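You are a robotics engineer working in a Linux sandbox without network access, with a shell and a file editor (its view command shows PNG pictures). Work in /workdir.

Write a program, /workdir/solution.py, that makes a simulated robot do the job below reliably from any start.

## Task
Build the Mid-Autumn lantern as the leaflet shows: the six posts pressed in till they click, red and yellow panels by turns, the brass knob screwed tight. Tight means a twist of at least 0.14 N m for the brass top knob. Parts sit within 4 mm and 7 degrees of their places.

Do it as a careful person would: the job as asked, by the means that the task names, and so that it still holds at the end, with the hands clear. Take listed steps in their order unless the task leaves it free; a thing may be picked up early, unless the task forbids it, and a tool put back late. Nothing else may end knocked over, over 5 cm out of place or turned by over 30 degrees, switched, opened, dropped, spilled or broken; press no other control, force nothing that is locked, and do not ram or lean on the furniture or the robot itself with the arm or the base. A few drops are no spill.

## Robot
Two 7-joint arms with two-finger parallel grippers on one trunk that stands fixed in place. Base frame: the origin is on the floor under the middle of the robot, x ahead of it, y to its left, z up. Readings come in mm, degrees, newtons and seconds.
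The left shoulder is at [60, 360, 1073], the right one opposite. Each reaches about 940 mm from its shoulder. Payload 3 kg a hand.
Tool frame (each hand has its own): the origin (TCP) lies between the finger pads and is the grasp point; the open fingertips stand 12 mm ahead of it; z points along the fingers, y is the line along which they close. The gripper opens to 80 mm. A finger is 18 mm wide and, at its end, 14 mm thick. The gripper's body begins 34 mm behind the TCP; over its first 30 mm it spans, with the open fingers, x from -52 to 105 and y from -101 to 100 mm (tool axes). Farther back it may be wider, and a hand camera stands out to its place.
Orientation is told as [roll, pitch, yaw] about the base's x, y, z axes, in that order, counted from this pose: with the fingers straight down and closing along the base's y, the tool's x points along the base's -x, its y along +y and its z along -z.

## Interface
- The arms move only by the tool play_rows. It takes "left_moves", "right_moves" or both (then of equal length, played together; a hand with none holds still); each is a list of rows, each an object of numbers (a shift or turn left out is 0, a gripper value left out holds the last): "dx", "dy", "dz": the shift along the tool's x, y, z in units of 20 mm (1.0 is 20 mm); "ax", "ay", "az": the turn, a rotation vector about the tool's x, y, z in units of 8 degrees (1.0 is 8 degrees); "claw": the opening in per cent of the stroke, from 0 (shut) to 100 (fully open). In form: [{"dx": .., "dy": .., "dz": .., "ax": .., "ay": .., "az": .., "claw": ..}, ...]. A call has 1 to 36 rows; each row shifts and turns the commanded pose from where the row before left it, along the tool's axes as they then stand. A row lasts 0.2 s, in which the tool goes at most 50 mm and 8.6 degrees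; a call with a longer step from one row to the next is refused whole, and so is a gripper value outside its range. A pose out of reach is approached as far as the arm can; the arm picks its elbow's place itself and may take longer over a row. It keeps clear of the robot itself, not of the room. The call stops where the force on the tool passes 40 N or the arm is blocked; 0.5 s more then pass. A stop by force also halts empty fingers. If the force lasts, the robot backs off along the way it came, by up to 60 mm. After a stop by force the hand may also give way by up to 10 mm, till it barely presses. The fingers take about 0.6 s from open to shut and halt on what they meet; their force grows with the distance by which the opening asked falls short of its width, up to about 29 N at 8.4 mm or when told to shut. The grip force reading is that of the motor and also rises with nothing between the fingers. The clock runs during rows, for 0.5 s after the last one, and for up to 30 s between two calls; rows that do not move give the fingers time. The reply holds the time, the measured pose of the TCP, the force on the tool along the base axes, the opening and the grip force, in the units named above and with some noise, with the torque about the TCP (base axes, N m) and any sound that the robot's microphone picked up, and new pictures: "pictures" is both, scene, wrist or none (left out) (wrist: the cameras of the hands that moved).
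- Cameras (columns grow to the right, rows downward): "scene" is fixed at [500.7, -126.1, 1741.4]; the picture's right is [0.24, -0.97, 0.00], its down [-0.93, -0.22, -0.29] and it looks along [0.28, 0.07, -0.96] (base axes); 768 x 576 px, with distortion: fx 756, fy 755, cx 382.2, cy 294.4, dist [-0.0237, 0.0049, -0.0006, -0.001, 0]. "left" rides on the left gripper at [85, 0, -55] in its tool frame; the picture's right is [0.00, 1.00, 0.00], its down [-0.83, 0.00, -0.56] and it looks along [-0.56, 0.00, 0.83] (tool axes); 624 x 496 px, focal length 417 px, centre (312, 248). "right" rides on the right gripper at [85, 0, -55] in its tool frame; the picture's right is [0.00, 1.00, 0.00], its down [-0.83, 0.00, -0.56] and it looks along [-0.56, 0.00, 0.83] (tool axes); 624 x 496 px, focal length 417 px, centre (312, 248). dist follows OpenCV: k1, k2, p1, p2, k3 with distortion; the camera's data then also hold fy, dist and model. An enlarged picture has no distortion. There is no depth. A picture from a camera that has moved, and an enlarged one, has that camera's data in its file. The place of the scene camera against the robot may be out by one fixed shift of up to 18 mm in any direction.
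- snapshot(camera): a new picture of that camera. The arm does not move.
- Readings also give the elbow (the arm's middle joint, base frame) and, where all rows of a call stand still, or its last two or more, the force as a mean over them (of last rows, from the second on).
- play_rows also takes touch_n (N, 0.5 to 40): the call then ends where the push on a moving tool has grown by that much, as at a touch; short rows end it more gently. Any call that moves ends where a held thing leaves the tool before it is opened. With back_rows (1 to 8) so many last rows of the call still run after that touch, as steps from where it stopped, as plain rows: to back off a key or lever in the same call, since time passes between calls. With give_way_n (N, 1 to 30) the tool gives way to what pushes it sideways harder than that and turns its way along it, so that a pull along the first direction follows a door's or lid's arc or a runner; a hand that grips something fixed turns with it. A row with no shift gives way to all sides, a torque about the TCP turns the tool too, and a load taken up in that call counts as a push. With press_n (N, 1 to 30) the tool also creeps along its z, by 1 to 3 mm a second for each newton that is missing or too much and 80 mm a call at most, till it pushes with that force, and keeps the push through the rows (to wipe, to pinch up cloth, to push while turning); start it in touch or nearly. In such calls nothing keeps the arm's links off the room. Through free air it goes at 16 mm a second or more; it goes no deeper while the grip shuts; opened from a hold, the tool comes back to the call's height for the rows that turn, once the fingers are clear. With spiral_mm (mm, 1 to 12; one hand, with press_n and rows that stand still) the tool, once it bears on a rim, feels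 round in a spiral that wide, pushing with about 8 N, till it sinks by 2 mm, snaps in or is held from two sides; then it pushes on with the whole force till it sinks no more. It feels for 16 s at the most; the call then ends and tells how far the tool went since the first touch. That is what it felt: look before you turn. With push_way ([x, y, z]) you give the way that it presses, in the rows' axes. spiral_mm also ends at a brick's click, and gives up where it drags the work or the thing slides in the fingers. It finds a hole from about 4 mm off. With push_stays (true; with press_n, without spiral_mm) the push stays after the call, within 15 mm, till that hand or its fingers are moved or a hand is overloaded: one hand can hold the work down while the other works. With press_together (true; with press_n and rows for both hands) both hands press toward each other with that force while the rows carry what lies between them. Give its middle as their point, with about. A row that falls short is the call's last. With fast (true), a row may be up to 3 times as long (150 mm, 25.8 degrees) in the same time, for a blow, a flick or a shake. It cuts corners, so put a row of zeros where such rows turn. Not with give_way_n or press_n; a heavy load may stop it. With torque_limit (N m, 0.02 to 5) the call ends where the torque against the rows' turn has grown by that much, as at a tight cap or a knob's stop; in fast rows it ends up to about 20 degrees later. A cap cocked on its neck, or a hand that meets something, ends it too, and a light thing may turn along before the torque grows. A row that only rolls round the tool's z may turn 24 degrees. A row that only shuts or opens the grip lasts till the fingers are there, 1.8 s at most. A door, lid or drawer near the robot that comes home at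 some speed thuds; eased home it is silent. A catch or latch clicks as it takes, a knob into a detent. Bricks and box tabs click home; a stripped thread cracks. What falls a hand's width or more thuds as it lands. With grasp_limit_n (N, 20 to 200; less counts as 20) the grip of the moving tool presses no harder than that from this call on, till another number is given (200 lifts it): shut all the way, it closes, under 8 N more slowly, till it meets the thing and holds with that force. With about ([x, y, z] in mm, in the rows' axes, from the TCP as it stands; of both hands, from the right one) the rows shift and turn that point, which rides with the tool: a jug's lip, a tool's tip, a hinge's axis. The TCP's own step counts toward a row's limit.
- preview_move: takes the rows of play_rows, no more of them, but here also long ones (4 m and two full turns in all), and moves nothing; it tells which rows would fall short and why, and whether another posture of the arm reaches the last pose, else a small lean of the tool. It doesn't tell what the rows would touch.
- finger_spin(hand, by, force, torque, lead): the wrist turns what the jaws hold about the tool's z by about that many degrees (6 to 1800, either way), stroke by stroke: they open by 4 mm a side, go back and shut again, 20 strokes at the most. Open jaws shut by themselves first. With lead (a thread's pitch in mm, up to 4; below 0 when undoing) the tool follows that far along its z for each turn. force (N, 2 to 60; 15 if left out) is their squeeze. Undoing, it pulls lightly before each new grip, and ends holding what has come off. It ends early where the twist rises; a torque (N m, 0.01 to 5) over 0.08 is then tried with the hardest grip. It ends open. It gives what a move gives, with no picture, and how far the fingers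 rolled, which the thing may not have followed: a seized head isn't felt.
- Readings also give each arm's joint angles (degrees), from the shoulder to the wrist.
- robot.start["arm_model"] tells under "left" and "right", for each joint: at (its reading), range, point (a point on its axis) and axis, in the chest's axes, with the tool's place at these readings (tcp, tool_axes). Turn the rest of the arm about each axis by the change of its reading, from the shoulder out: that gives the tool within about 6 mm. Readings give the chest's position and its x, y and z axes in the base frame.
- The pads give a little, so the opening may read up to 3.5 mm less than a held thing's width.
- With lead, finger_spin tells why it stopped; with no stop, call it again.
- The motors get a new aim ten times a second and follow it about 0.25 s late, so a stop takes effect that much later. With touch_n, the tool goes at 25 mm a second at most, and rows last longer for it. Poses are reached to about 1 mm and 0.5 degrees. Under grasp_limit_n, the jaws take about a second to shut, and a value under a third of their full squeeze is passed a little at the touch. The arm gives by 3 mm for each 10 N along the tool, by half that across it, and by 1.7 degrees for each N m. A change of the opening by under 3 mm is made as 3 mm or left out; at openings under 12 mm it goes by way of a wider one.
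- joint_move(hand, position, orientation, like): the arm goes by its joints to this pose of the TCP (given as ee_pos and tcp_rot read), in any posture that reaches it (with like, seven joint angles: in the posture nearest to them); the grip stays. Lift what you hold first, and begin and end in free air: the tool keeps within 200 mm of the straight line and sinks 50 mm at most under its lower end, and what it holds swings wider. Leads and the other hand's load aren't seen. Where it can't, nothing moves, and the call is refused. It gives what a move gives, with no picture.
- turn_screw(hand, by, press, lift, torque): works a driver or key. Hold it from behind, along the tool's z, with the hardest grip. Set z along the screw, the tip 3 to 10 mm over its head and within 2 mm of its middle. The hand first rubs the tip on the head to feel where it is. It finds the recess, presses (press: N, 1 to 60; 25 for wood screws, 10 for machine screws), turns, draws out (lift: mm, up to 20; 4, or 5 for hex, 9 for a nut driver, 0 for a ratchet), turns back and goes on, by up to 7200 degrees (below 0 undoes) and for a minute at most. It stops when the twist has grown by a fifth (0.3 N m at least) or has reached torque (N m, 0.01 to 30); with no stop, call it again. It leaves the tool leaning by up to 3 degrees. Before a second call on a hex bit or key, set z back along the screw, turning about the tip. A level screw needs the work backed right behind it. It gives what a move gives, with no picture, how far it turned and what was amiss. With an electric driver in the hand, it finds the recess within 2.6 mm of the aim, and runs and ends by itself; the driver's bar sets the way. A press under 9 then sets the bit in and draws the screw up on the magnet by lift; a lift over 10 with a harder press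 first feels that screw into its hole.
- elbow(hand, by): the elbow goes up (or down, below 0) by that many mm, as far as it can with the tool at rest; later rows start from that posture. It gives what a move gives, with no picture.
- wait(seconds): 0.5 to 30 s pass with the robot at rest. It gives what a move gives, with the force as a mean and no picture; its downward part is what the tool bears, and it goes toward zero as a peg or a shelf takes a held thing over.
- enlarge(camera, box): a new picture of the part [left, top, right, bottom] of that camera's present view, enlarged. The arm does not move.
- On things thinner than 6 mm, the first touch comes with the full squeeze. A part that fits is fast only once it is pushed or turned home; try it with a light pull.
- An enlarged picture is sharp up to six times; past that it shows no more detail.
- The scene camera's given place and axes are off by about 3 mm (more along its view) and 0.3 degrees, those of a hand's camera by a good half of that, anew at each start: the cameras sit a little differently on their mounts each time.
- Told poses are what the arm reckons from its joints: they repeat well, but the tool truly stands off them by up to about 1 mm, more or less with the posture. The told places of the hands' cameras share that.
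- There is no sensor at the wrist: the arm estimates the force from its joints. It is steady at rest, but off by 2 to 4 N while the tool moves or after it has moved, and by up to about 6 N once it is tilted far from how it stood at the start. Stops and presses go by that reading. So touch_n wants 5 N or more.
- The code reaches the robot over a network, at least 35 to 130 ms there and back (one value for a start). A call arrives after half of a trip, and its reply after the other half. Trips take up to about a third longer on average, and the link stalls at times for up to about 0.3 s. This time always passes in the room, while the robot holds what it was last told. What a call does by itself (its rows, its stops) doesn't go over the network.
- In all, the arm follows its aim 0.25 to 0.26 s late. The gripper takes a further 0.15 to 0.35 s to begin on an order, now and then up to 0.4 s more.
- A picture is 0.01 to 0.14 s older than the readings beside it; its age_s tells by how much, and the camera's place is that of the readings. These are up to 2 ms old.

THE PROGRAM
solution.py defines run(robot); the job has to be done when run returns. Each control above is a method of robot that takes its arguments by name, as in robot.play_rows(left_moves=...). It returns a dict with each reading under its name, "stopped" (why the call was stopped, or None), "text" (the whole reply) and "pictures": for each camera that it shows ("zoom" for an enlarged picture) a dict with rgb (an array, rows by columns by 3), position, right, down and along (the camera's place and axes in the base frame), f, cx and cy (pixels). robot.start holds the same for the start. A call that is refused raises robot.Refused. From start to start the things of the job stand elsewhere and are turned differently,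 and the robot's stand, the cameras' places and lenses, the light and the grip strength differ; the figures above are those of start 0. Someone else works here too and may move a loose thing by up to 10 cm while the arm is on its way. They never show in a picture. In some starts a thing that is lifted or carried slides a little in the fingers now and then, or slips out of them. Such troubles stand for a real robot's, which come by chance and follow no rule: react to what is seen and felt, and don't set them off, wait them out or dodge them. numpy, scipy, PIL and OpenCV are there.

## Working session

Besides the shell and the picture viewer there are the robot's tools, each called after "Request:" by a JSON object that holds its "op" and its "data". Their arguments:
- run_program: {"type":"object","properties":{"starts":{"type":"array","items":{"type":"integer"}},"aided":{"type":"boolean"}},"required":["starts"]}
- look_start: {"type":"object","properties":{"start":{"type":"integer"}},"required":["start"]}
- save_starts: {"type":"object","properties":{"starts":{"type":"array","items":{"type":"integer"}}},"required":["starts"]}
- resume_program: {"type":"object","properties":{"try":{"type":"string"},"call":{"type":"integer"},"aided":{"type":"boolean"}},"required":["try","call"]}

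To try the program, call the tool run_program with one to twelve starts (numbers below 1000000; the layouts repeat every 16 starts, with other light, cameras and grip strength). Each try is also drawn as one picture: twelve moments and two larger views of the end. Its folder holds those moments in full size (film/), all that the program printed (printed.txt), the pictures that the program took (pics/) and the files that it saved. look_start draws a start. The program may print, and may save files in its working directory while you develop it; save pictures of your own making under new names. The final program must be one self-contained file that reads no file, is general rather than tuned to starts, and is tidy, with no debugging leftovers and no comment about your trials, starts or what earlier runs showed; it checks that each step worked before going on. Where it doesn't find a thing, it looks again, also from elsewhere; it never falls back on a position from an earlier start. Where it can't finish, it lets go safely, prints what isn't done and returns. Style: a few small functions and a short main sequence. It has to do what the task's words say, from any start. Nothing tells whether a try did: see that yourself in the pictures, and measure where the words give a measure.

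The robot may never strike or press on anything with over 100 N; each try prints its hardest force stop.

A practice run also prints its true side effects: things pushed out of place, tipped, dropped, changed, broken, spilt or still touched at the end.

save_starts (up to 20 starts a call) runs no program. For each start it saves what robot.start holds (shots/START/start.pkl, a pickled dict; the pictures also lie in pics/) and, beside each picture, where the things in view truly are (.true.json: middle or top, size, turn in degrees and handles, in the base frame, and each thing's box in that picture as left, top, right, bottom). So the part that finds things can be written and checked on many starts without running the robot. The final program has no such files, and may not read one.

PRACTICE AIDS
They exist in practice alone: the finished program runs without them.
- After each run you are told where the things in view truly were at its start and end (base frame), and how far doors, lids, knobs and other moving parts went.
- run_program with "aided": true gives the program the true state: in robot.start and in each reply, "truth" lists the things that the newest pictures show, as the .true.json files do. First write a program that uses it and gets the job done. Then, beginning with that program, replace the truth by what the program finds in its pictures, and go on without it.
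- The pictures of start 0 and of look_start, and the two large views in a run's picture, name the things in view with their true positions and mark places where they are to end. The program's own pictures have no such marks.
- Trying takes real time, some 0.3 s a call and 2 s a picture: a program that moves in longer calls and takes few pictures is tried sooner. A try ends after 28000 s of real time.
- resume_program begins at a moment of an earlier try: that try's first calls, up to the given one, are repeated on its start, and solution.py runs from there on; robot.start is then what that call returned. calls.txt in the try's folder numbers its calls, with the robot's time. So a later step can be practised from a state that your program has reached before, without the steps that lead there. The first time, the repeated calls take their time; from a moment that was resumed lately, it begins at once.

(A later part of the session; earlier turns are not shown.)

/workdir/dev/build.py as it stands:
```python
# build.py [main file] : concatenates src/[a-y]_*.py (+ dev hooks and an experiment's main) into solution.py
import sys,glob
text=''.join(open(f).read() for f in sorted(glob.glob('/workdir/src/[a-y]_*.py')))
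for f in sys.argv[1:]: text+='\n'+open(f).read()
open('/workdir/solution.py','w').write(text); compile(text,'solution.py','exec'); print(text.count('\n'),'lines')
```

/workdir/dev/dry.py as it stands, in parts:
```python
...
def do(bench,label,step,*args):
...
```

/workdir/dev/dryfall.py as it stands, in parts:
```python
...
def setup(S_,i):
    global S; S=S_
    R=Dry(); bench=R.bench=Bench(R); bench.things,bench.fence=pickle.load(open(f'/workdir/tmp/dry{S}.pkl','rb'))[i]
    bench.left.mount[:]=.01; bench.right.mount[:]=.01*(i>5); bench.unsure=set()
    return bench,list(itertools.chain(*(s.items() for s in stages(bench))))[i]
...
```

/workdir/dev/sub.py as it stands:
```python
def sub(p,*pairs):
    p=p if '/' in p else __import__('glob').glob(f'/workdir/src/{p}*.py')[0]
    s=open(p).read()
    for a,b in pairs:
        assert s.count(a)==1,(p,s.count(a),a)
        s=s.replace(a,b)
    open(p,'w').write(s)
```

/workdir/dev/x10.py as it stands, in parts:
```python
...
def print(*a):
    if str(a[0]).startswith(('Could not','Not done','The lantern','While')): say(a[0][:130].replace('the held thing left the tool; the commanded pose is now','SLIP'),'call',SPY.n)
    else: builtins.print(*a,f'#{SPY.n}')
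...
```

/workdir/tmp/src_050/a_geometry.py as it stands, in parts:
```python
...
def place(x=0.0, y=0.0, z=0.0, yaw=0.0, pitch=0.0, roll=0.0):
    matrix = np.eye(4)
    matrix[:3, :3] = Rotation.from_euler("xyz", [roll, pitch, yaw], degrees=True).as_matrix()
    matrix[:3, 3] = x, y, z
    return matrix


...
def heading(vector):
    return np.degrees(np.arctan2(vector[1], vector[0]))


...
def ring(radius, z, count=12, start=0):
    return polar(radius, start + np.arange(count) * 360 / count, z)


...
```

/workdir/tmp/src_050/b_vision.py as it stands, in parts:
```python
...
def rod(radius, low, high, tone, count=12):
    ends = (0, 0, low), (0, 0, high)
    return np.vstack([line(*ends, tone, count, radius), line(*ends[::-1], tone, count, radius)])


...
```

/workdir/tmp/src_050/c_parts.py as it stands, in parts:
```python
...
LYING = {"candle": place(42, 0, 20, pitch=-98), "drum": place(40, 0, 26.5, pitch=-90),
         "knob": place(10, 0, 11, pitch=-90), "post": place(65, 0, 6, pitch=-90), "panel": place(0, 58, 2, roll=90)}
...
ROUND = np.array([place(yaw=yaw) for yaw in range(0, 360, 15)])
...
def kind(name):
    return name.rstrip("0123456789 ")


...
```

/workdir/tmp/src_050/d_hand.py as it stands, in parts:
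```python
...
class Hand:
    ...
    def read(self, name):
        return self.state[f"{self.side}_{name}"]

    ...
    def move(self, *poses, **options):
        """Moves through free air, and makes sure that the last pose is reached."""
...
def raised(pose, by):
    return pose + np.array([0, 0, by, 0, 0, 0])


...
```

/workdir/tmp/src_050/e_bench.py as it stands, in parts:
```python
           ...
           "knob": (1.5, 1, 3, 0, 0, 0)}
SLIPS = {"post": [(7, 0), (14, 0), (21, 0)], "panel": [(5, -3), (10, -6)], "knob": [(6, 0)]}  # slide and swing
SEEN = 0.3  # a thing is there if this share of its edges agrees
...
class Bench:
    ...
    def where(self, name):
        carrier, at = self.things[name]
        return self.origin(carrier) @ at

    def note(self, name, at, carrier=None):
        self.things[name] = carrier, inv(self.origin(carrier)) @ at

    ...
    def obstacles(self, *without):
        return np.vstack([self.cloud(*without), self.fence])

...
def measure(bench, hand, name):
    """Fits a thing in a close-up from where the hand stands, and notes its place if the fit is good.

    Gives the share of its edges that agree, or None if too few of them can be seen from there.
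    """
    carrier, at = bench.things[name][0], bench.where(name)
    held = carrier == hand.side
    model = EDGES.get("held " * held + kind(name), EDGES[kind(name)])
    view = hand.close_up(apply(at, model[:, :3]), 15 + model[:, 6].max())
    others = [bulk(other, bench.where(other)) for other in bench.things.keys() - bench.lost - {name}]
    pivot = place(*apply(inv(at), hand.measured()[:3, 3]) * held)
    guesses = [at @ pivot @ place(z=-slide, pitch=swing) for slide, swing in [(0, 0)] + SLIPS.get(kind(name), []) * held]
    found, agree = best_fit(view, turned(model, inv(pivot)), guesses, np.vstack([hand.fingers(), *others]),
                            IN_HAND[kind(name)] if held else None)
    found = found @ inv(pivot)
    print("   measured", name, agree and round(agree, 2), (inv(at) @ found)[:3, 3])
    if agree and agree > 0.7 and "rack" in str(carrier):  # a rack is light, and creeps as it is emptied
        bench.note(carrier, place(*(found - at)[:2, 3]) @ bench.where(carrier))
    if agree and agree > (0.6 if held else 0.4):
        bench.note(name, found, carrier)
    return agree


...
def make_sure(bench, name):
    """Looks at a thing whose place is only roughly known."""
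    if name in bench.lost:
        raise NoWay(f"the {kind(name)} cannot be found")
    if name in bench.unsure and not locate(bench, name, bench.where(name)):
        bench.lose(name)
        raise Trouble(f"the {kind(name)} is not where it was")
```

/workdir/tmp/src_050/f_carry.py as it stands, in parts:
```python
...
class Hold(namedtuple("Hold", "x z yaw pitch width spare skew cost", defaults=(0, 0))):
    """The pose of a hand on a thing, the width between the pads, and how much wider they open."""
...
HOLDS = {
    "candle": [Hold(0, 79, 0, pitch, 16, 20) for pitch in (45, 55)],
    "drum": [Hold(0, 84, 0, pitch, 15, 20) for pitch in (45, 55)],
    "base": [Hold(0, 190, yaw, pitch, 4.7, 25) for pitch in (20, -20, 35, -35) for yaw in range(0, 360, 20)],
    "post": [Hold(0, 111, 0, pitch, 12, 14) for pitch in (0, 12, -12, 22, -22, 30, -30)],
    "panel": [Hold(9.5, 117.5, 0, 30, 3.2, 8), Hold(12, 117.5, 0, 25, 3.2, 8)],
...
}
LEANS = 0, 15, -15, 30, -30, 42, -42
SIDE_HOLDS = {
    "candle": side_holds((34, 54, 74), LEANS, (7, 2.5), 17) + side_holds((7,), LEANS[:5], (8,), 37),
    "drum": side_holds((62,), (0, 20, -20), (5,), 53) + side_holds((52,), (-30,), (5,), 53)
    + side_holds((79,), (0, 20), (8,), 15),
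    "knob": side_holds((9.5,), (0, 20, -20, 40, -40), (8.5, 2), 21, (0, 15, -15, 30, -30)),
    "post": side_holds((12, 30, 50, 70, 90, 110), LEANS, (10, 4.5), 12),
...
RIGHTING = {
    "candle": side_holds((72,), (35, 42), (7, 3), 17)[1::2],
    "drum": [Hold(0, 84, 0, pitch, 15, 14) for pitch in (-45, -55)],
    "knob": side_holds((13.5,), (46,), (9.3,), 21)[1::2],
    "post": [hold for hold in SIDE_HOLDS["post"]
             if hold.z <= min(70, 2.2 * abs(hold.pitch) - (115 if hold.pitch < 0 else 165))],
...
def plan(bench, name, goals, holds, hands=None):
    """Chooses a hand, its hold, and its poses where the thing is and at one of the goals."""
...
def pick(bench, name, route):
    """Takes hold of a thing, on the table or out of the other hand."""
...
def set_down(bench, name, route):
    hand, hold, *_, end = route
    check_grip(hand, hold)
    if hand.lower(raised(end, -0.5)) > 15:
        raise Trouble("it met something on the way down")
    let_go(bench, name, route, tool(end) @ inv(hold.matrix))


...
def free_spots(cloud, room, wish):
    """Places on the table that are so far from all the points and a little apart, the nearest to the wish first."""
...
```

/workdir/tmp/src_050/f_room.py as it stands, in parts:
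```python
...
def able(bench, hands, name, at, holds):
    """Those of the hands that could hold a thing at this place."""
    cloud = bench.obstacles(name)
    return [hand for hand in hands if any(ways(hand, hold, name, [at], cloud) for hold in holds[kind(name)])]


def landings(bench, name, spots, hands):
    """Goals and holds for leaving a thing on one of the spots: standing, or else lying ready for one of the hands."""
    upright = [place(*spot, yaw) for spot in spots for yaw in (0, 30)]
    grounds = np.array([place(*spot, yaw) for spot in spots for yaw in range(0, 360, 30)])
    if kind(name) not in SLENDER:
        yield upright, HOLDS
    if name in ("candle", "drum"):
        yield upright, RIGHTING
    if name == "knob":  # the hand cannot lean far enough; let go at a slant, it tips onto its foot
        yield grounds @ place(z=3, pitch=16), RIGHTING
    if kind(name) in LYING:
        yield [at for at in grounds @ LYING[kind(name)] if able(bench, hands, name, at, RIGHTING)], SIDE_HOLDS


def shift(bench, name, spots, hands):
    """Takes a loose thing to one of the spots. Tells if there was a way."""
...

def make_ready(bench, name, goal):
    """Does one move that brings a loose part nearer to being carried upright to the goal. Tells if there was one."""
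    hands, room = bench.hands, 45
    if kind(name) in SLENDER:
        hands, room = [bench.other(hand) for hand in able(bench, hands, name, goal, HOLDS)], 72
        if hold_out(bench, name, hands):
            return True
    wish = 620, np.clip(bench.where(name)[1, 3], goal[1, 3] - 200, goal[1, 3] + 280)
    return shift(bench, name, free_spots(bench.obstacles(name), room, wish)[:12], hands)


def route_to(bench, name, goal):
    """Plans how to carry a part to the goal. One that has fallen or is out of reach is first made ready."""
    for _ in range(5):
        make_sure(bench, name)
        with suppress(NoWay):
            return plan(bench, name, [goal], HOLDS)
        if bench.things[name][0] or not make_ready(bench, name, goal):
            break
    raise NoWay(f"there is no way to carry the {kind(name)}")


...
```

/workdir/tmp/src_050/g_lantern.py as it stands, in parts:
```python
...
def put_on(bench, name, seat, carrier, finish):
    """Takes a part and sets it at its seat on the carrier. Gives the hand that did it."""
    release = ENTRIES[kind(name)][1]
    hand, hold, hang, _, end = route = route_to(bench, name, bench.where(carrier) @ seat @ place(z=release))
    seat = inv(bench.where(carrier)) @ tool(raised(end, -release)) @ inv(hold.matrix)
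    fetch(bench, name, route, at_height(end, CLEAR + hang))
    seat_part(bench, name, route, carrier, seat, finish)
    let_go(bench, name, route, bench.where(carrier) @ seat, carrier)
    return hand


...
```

```bash
cd /workdir && cat > tmp/ed.py <<'E'
exec(open('dev/sub.py').read())
sub('f_room',
('''    grounds = np.array([place(*spot, yaw) for spot in spots for yaw in range(0, 360, 30)])
''','''    grounds = np.array([place(*spot) @ ROUND[::2] for spot in spots])
'''),
('''        yield grounds @ place(z=3, pitch=16), RIGHTING
''','''        yield [at @ place(z=3, pitch=16) for at in grounds if able(bench, hands, name, at[0], HOLDS)], RIGHTING
'''),
('''        yield [at for at in grounds @ LYING[kind(name)] if able(bench, hands, name, at, RIGHTING)], SIDE_HOLDS
''','''        lying = np.vstack(grounds) @ LYING[kind(name)]
        yield [at for at in lying if able(bench, hands, name, at, RIGHTING)], SIDE_HOLDS
'''),
('''def make_ready(bench, name, goal):''','''def free_knob(bench):
    """If the knob has fallen close to the lantern, takes that away by the tip of its rod. Tells if it did."""
    knob, base = bench.where("knob")[:3, 3], bench.where("base")
    if close := norm(knob - base[:3, 3]) < 180:
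        site = free_spots(np.vstack([bench.obstacles("base"), knob + ring(100, 0)]), 103, base[:2, 3])[0]
        route = plan(bench, "base", [place(*site, heading(base[:, 0]))], OVER_THE_ROOF)
        pick(bench, "base", route)
        route.hand.move(raised(route.hand.pose, 36), raised(route.end, 36), pace=15)
        set_down(bench, "base", route)
    return close


def make_ready(bench, name, goal):'''),
('''    return shift(bench, name, free_spots(bench.obstacles(name), room, wish)[:12], hands)
''','''    spots = free_spots(bench.obstacles(name), room, wish)[:12]
    return shift(bench, name, spots, hands) or name == "knob" and free_knob(bench)
'''),
('''def route_to(bench, name, goal):
    """Plans how to carry a part to the goal. One that has fallen or is out of reach is first made ready."""
    for _ in range(5):
        make_sure(bench, name)
''','''def route_to(bench, name, carrier, seat):
    """Plans how to carry a part to its seat. One that has fallen or is out of reach is first made ready."""
    for _ in range(6):
        make_sure(bench, name)
        goal = bench.where(carrier) @ seat
'''))
sub('f_carry',('''LEANS = 0, 15''','''OVER_THE_ROOF = {"base": [Hold(0, 205.5, yaw, 0, 4.7, 25) for yaw in range(0, 360, 20)]}
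LEANS = 0, 15'''))
sub('g_',('route_to(bench, name, bench.where(carrier) @ seat @ place(z=release))','route_to(bench, name, carrier, seat @ place(z=release))'))
sub('e_',('''    guesses = [at @ pivot @ place(z=-slide, pitch=swing) for slide, swing in [(0, 0)] + SLIPS.get(kind(name), []) * held]
''','''    guesses = [at @ pivot @ place(z=-drop, pitch=swing) for drop, swing in [(0, 0)] + SLIPS.get(kind(name), []) * held]
'''),('# slide and swing','# drop and swing'))
E
python tmp/ed.py && grep -n "route_to" -r src dev/*.py | cut -c1-150; python dev/resume.py 050_104:st675:20:20
```

```text
src/f_room.py:73:def route_to(bench, name, carrier, seat):
src/g_lantern.py:57:    hand, hold, hang, _, end = route = route_to(bench, name, carrier, seat @ place(z=release))
1691 lines
resume 050_start104 call 675
```

Request:
{"op": "resume_program", "data": {"try": "050_start104", "call": 675}}

```text
start 104: the program ran to its end; ended at 1787 s after 210 calls; force stops 0; side effects: none; picture: runs/051_start104/film.png
truly, at the start (base frame, mm): lantern base middle [821.0, -21.0, 822.0], turned -85.0 degrees; red silk panel middle [667.0, -126.0, 790.0], turned 5.0 degrees; yellow silk panel middle [677.0, -238.0, 790.0], turned 5.0 degrees; red silk panel middle [670.0, -162.0, 790.0], turned 5.0 degrees; shadow drum middle [741.0, 347.0, 759.0], turned 46.0 degrees; yellow silk panel middle [680.0, -275.0, 790.0], turned 5.0 degrees; red silk panel middle [673.0, -200.0, 790.0], turned 5.0 degrees; yellow silk panel middle [683.0, -315.0, 790.0], turned 5.0 degrees; green lantern roof middle [790.0, 192.0, 741.0], turned -83.0 degrees; electric candle middle [617.0, 229.0, 762.0], turned 157.0 degrees; six-sided top frame middle [610.0, 50.0, 727.0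], turned 93.0 degrees; bamboo post middle [767.0, -213.0, 797.0], turned 8.0 degrees; bamboo post middle [773.0, -255.0, 797.0], turned 8.0 degrees; bamboo post middle [779.0, -296.0, 797.0], turned 8.0 degrees; bamboo post middle [785.0, -338.0, 797.0], turned 8.0 degrees; bamboo post middle [792.0, -380.0, 797.0], turned 8.0 degrees
truly, at the end (base frame, mm): lantern base middle [634.0, 258.0, 822.0], turned -105.0 degrees; shadow drum middle [634.0, 259.0, 797.0], turned -29.0 degrees; yellow silk panel middle [649.0, 205.0, 794.0], turned 15.0 degrees; red silk panel middle [618.0, 318.0, 794.0], turned 15.0 degrees; yellow silk panel middle [678.0, 303.0, 794.0], turned -45.0 degrees; green lantern roof middle [635.0, 258.0, 891.0], turned -125.0 degrees; electric candle middle [634.0, 259.0, 778.0], turned -98.0 degrees; six-sided top frame middle [635.0, 259.0, 863.0], turned 75.0 degrees; bamboo post middle [586.0, 306.0, 802.0], turned -90.0 degrees; bamboo post middle [652.0, 324.0, 802.0], turned -90.0 degrees; bamboo post middle [700.0, 276.0, 802.0], turned -90.0 degrees; bamboo post middle [682.0, 210.0, 802.0], turned -60.0 degrees; brass top knob middle [634.0, 258.0, 928.0], turned -71.0 degrees; toffee middle [612.0, -540.0, 728.0], turned -90.0 degrees; black lead middle [632.0, 512.0, 723.0]; nougat middle [696.0, -540.0, 728.0], turned -90.0 degrees
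The lantern is built. call 885
```

```bash
cd /workdir && cut -c1-200 runs/051_start104/full.txt | head -70
```

```text
== 20 screw the knob tight call 675 t 1313.1 #675
   again base 0.58 0.55 [606.9  -22.46] 35 #689
   again panel rack 0.59 0.61 [ 670.7  -222.56] 3 #689
   again post rack 0.6 0.63 [ 771.7 -313.3] 10 #689
plan base left [  0.  205.5   0.    0.    4.7  25.    0.    0. ] [11.1, 11.2] [632.8    0.64 925.29 -13.37   0.     0.  ] [635.   260.   925.5  -13.37   0.     0.  ] #691
picked base 4.1 [-0.43  0.76  1.11] #695
plan knob right [ 5.85  9.5   0.   70.   24.   14.   15.    1.5 ] [8.2, 9.2] [709.91  77.84 736.85 -24.9  -20.     0.  ] [620.43  39.75 736.85 -15.   -20.     0.  ] #703
picked knob 20.6 [ 0.49  0.01 -0.24] #708
      postures [0.59, 0.73, 0.64] #732
   located knob 0.73 [618.5   40.66 731.  ] tilt 90 heading 165 #732
plan knob right [ -5.51  13.5    0.   -44.    21.    14.     0.     0.  ] [6.2, 8.4] [617.25  40.99 736.51 165.17  46.    -0.  ] [620.    28.42 737.5   90.   -28.     0.  ] #736
picked knob 20.6 [-0.15 -0.29 -0.46] #741
      postures [0.81, 0.52, 0.79] #767
   located knob 0.81 [619.92  24.51 732.21] tilt 0 heading 0 #767
plan knob left [ 0 16  0  0 21 16  0  0] [11.2, 11.2] [ 619.92   24.51  736.   -101.64    0.      0.  ] [635.   260.   934.4  -13.37   0.     0.  ] #771
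   measured knob 1.0 [0.01 0.03 0.  ] #774
picked knob 20.6 [ 0.63 -0.34  0.2 ] #778
   measured knob 0.97 [-0.36  0.51  0.18] #782
   measured rod 1.0 [ 1.18 -1.9   0.  ] #783
   short -1.3144045385830623 [-1.0, 1.5, -2.5] #790
   over the tip -1.414404538583085 #792
   stroke 120 192 0.01 [635.1, 258.5, 928.3]  #808
   stroke 120 192 0.02 [635.1, 258.0, 928.3]  #815
   stroke 120 192 -0.01 [635.5, 258.0, 928.6]  #822
   stroke 120 192 -0.04 [635.3, 258.1, 928.3]  #829
   stroke 120 192 0.01 [635.2, 258.1, 928.3]  #836
   stroke 120 192 -0.03 [635.1, 257.9, 928.6]  #843
   stroke 120 192 0.0 [635.2, 258.0, 928.1]  #850
   stroke 120 192 0.08 [634.8, 258.3, 927.9]  #857
   stroke 100 0 0.21 [635.2, 258.2, 928.1]  #863
   stroke -60 0 0.24 [635.4, 258.1, 928.2]  #869
   stroke 20 0 0.13 [635.0, 258.1, 928.5]  #875
   stroke 100 0 0.27 [635.3, 258.0, 928.6]  #881
The lantern is built. call 885
```

View /workdir/runs/051_start104/film.png

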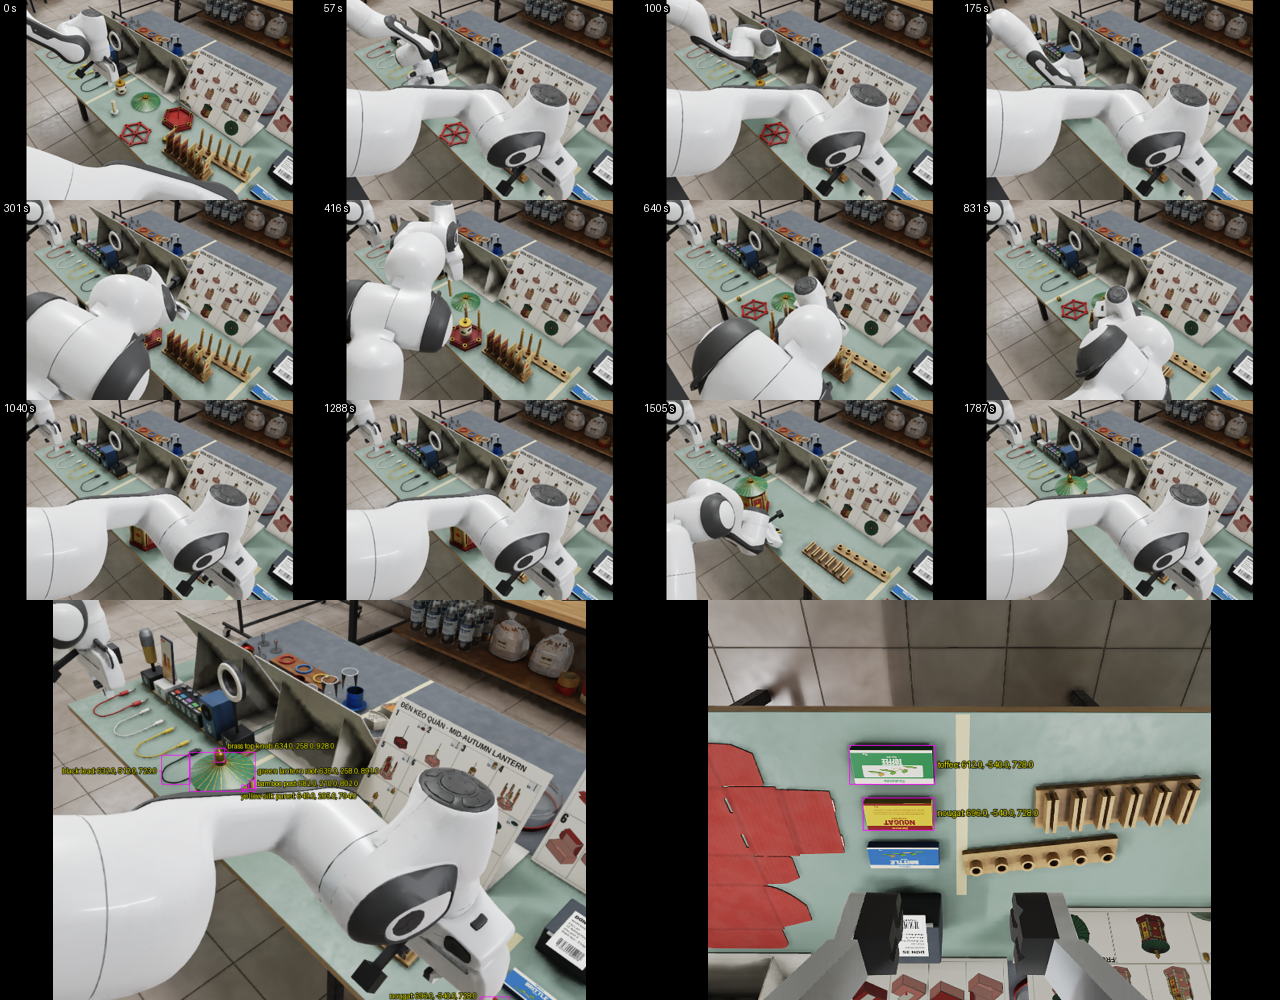

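```bash
cd /workdir && cat dev/dryall.sh dev/final.py && bash dev/dryall.sh 2>&1 | cut -c1-200 | tail -30
```

```text
cd /workdir; export OMP_NUM_THREADS=1 OPENBLAS_NUM_THREADS=1
timeout 550 python dev/dry.py 0 1 2 3 4 5 6 7 > tmp/dry_a.txt 2>&1 &
timeout 550 python dev/dry.py 8 9 10 11 12 13 14 15 > tmp/dry_b.txt 2>&1; wait; cat tmp/dry_a.txt tmp/dry_b.txt | cut -c1-220
# final.py : builds the clean solution.py (no development prints)
import glob,re
parts=[open(f).read() for f in sorted(glob.glob('/workdir/src/[a-y]_*.py'))]
text=re.sub(r'(?m)^ *print\(.*\n','',''.join(parts))+open('/workdir/src/z_main.py').read()
open('/workdir/solution.py','w').write(text); compile(text,'solution.py','exec'); print(text.count('\n'),'lines; longest',max(map(len,text.splitlines())))
0 base [635.  30.] caL45|drL45|frL0 knL-70 baL-35|knL-44 knL0 calls 362 18 s
1 base [635. -50.] caL45|drL45|frL0 knL-110 baL-35|knR-44 knL0 calls 368 27 s
2 base [635. -40.] caL45|drL45|frL0 knL-44 baL35|knL0 calls 356 7 s
3 base [ 635. -100.] caL45|drL45|frL0 knL90 baL35|knR-44 knL0 calls 371 48 s
4 base [635.  -0.] caL45|drL45|frL0 knL-90 baL35|knL-44 knL0 calls 366 25 s
5 base [635. -10.] caL45|drL45|frL0 knL90 baL-20|knL-44 knL0 calls 363 36 s
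6 base [ 635. -100.] caR45|drR45|frL0 knL-44 baR-20|knL0 calls 349 12 s
7 base [ 635. -100.] caL45|drL55|frL0 knL-90 baR-20|knL-44 knL0 calls 363 40 s
8 base [635.   0.] caL45|drL45|frL0 knL-70 baL-35|knL-44 knL0 calls 363 20 s
9 base [635. -40.] caL45|drL45|frL0 knL-90 baL-35|knL-44 knL0 calls 361 31 s
10 base [635. -90.] caL45|drL45|frL0 knL110 baL-35|knR-44 knL0 calls 369 38 s
11 base [ 635. -100.] caL45|drL45|frL0 knL-90 baL35|knL-44 knL0 calls 362 53 s
12 base [635.   0.] caL45|drL45|frL0 knL110 baL-20|knL-44 knL0 calls 365 18 s
13 base [635.  10.] caL45|drL45|frL0 knL90 baL35|knL-44 knL0 calls 360 20 s
14 base [ 635. -100.] caL45|drL55|frL0 knL-110 baR20|knL70 knL-44 knL0 calls 378 50 s
   15 press in post 4   clear 1.9 [ 854. -263.  843.    3.  -12.   -0.]
15 base [635. -50.] caL45|drL45|knL-44 baL-20|knL0 calls 345 7 s
```

```bash
cd /workdir && cat > dev/drycases.py <<'E'
import sys; A=sys.argv[1:]; sys.argv=sys.argv[:1]; exec(open('/workdir/dev/dryfall.py').read())
for S_,i,name,at,r in pickle.load(open(f'/workdir/tmp/cases_{A[0]}.pkl','rb'))[int(A[1])::2]:
    bench,(label,step)=setup(S_,i); bench.note(name,at); print(S_,name,r,*do(bench,label,*step),bench.where('base')[:2,3],flush=True)
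E
export OMP_NUM_THREADS=1 OPENBLAS_NUM_THREADS=1; timeout 500 python dev/drycases.py knob 0 > tmp/a.txt 2>&1 & timeout 500 python /workdir/dev/drycases.py knob 1; wait; cat /workdir/tmp/a.txt
```

```text
2 knob lantern  baL0 knL90 knL-44 knL0  78 [635. 240.]
6 knob lantern  baL0 knR-90 knR-44 knL0  65 [635. 180.]
13 knob lantern  baL0 knR-90 knL-44 knL0  22 [635. 180.]
15 knob lantern  baL0 knR-44 knL0  9 [635. 180.]
0 knob lantern  baL0 knL110 knL-44 knL0  51 [635. 300.]
5 knob lantern  baL0 knL-44 knL0  10 [635. 300.]
9 knob lantern  baL0 knR90 knR-44 knL0  72 [635. 250.]
14 knob lantern  baR0 knR90 knR-44 knR0  108 [ 695. -190.]
```

```bash
cd /workdir && cat src/b_vision.py
```

```text
# ---------------------------------------------------------------- pictures

class View:
    """A picture, with the means to tell where a point shows in it and what colour is there."""

    def __init__(self, picture, white, mount):
        self.told_eye = np.array(picture["position"], float)
        self.told_axes = np.array([picture["right"], picture["down"], picture["along"]], float)
        self.f, self.centre = picture["f"], np.array([picture["cx"], picture["cy"]]) - 0.5
        self.rgb = cv2.GaussianBlur((picture["rgb"] + np.float32(8)) / np.float32(white), (0, 0), 0.9)
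        self.size = np.array(self.rgb.shape[1::-1])
        self.correct(mount)
        r, g, b = np.log(self.rgb).transpose(2, 0, 1)
        above = lambda value, limit, blur: np.clip((value - limit) / blur + 0.5, 0, 1)
        warmth = r - g + 0.1 * above(self.rgb[..., 0] * white[0], 252, 10)  # red is the first to be overexposed
        self.colours = {
            "red": above(r - g + 0.9 * np.minimum(b - g, 0), 0.13, 0.08),
            "green": above(g - r, 0.13, 0.1),
            "gold": above(g - b, 0.25, 0.12) * above(warmth, 0.05, 0.08),
            "white": above(g, -0.15, 0.1) * above(warmth, 0.045, 0.04) * above(b - g, -0.25, 0.1),
        }
        self.colours["brass"] = np.maximum(self.colours["gold"], self.colours["white"])  # it may gleam
        self.colours["bare"] = above(-np.hypot(r - g, b - g), -0.13, 0.06) * (1 - self.colours["white"])

    def correct(self, mount):
        self.eye = self.told_eye + mount[:3] @ self.told_axes
        self.axes = Rotation.from_rotvec(mount[3:], degrees=True).as_matrix() @ self.told_axes

    def pixels(self, points):
        local = (points - self.eye) @ self.axes.T
        return self.centre + self.f * local[..., :2] / np.maximum(local[..., 2:], 1)

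    def shows(self, pixels):
        return ((pixels >= 1) & (pixels <= self.size - 2)).all(-1)

    def colour(self, name, points):
        """How much each point has the named colour; NaN where it is out of sight or behind the open fingers."""
        pixels = self.pixels(points)
        across, down = np.moveaxis((pixels - self.centre) / self.f, -1, 0)
        u, v = np.moveaxis(np.clip(pixels + 0.5, 0, self.size - 1).astype(int), -1, 0)
        return np.where(self.shows(pixels) & ((down < 0.27) | (abs(across) < 0.36)), self.colours[name][v, u], np.nan)


def table_colour(picture):
    pixels = picture["rgb"][100:350].reshape(-1, 3) + 8.0
    white = np.median(pixels, 0)
    for limit in (0.2, 0.1, 0.07):
        white = np.median(pixels[np.ptp(np.log(pixels / white), axis=1) < limit], 0)
    return white


def weighed(found, weight, least):
    """The weighted mean of each row of findings; NaN is a point not seen, and seeing too few counts against it."""
    return abs(weight) * np.nansum(found if weight > 0 else 1 - found, 1) / np.maximum(np.isfinite(found).sum(1), least)


def likeness(views, marks, spots):
    """For each spot (x, y, yaw): how well the marks (colour, weight, points) match, up to 1."""
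    cos, sin = np.cos(np.radians(spots[:, 2:])), np.sin(np.radians(spots[:, 2:]))
    score = 0
    for colour, weight, (x, y, z) in [(c, w, p.T) for c, w, p in marks]:
        points = np.stack(np.broadcast_arrays(
            spots[:, :1] + cos * x - sin * y, spots[:, 1:2] + sin * x + cos * y, TABLE + z), -1)
        score += weighed(np.hstack([view.colour(colour, points) for view in views]), weight, 0.9 * len(x))
    return score / sum(abs(weight) for _, weight, _ in marks)


def search(views, name, area, yaw=0, taken=NOWHERE):
    """The place on the table where a thing's marks match best, turned least from the yaw, and how well they do."""
    period, marks = MARKS[name]
    spots = grid(np.arange(*area[0], 5), np.arange(*area[1], 5), 0)
    seed = likeness(views, marks[:1], spots) * (KDTree(taken[:, :2]).query(spots[:, :2])[0] > 12)
    spots = spots[np.argsort(-seed)[:1 + (seed > 0.7 * seed.max()).sum()]]
    spots = (spots[:, None] + grid(0, 0, yaw + np.arange(-period / 2, period / 2, 6))).reshape(-1, 3)
    for step in (2.5, 1.2, 0.6, 0):
        scores = np.hstack([likeness(views, marks, spots[i:i + 4000]) for i in range(0, len(spots), 4000)])
        best = spots[np.argsort(-scores)[:30]]
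        around = (-step, 0, step)
        spots = (best[:, None] + grid(around, around, around if period > 6 else 0)).reshape(-1, 3)
    return place(*best[0, :2], TABLE, best[0, 2]), scores.max()


# An edge is a row of: point (3), direction (3), radius, tone (3), facing (3).
# Seen from the camera the thing lies to the left of the direction and is stronger in the tone.
# With a radius the point lies on an axis, and the edge is the outline of a rod round it.
# An edge with a facing shows only from that side.

def edges(points, directions, tone, radius=0.0, facing=(0, 0, 0)):
    rows = np.zeros((len(points), 13))
    rows[:, :3], rows[:, 3:6], rows[:, 6], rows[:, 7:10], rows[:, 10:] = points, directions, radius, tone, facing
    return rows


def circle(radius, z, tone, count=32, middle=(0, 0, 0), side=0):
    """A rim seen from above; with side 1 only its near half, with -1 only its far half."""
    facing = side * ring(1, 0, count)
    return edges(ring(radius, z, count) + middle, ring(1, 0, count, 90), tone, facing=facing)


def line(start, end, tone, count=12, radius=0.0):
    return edges(np.linspace(start, end, count), unit(np.subtract(end, start)), tone, radius)


def rod(radius, low, high, tone, count=12):
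    ends = (0, 0, low), (0, 0, high)
    return np.vstack([line(*ends, tone, count, radius), line(*ends[::-1], tone, count, radius)])


def outline(view, model, at):
    """The pixels of a model's edges, the way out of the thing there, and pixels per mm; for one place or many."""
    points, along, facing = (model[:, i:i + 3] @ at[..., :3, :3].swapaxes(-1, -2) for i in (0, 3, 10))
    points = points + at[..., None, :3, 3]
    sight = points - view.eye
    points = points + model[:, 6:7] * unit(np.cross(sight, along))
    pixels = view.pixels(points)
    tangent = unit(view.pixels(points + 0.01 * along) - pixels)
    shown = view.shows(pixels) & ((sight * facing).sum(-1) <= 0)
    return pixels, tangent[..., ::-1] * (-1, 1), shown * view.f / np.maximum(sight @ view.axes[2], 1)


def tones(view, pixels, weights):
    u, v = np.moveaxis(pixels, -1, 0).astype("f4")
    return (cv2.remap(view.rgb, u, v, cv2.INTER_LINEAR, borderMode=cv2.BORDER_REPLICATE) * weights).sum(2)


def trace(view, model, at, window):
    """Looks for each edge within the window (mm). Gives pixel, normal, mm per pixel (0: not seen) and if in view."""
    pixels, normals, scale = outline(view, model, at)
    reach = np.maximum(window * scale, 2)[:, None]
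    stride = np.ceil(reach / 9)
    steps = np.arange(-11, 12) * stride
    profile = tones(view, pixels[:, None] + normals[:, None] * steps[..., None], model[:, None, 7:10])
    drop, steps = profile[:, :-2] - profile[:, 2:], steps[:, 1:-1]
    peak = np.argmax(np.where(abs(steps) <= reach, drop * np.exp(-0.5 * (steps / reach) ** 2), -9), 1)
    a, b, c = (drop[np.arange(len(peak)), peak + i] for i in (-1, 0, 1))
    offset = stride[:, 0] * (peak - 10 + np.clip(0.5 * (a - c) / (a - 2 * b + c - 1e-9), -0.5, 0.5))
    seen = (b > 0.9 * np.maximum(a, c)) & (b > 0.035) & (scale > 0)
    return pixels + normals * offset[:, None], normals, seen / np.maximum(scale, 1e-9), scale > 0


def shifted(view, model, at, reach):
    """The place within reach (mm) along the thing's x and y where its edges show best."""
    pixels, normals, scale = outline(view, model, at)
    slopes = [outline(view, model, at @ place(*step))[0] - pixels for step in ((1, 0), (0, 1))]
    shifts = grid(np.arange(-reach, reach, 0.35), np.arange(-reach, reach, 0.35), 0)
    pixels = pixels + np.tensordot(shifts[:, :2], slopes, 1)
    span = normals * np.maximum(0.3 * scale, 1.5)[:, None]
    drop = tones(view, pixels - span, model[:, 7:10]) - tones(view, pixels + span, model[:, 7:10])
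    return at @ place(*shifts[np.argmax((np.clip(drop, -0.03, 0.12) * (scale > 0)).sum(1))])


def fit(views, model, at, play, window=4.0, mount=None):
    """Fits a model's edges to the pictures.

    play tells how far the thing may be from its given place: along and about its own x, y, z.
    With mount, the camera's mounting is fitted too. Gives the place and the share of edges that agree.
    """
    play = np.r_[play, np.zeros(6) if mount is None else (2, 2, 2, 0.5, 0.5, 0.5)]
    free, first_mount = play > 0, np.copy(mount)

    def unpack(x):
        full = np.zeros(12)
        full[free] = x * play[free]
        if mount is not None:
            mount[:] = first_mount + full[6:]
            for view in views:
                view.correct(mount)
        return at @ place(*full[:3], *full[5:2:-1])

    def gaps(x):
        now = unpack(x)
        return np.concatenate([((outline(view, model, now)[0] - found) * normals).sum(1) * scale
                               for view, (found, normals, scale, _) in zip(views, traces)])

    x = np.zeros(free.sum())
    for width in window * np.array([1, 0.7, 0.45, 0.25, 0.15]) + 0.2:
        traces = [trace(view, model, unpack(x), width) for view in views]
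        soft = lambda gap: width / 4 * np.sign(gap) * np.sqrt(np.log1p((4 * gap / width) ** 2))
        x = least_squares(lambda x: np.r_[soft(gaps(x)), 0.15 * x], x, diff_step=1e-4, x_scale=1 / play[free]).x
    seen, shown = (np.concatenate([t[i] for t in traces]) for i in (2, 3))
    agree = (seen > 0) & (abs(gaps(x)) < 0.25 + 0.5 * seen)
    return unpack(x), agree.sum() / max(shown.sum(), 0.4 * len(shown))
```

```bash
cd /workdir && python dev/final.py && (python -m pyflakes solution.py 2>&1 | head; grep -n "print(\|open(\|pickle\|truth" solution.py); cp solution.py tmp/solution_052.py
```

```text
1588 lines; longest 120
python3.13: No module named pyflakes
1561:            print(f"Could not {title}: {trouble}.")
1580:            print(f"While withdrawing: {trouble}.")
1588:    print("The lantern is built." if built else f"Not done: {', '.join(itertools.chain(*job))}.")
```

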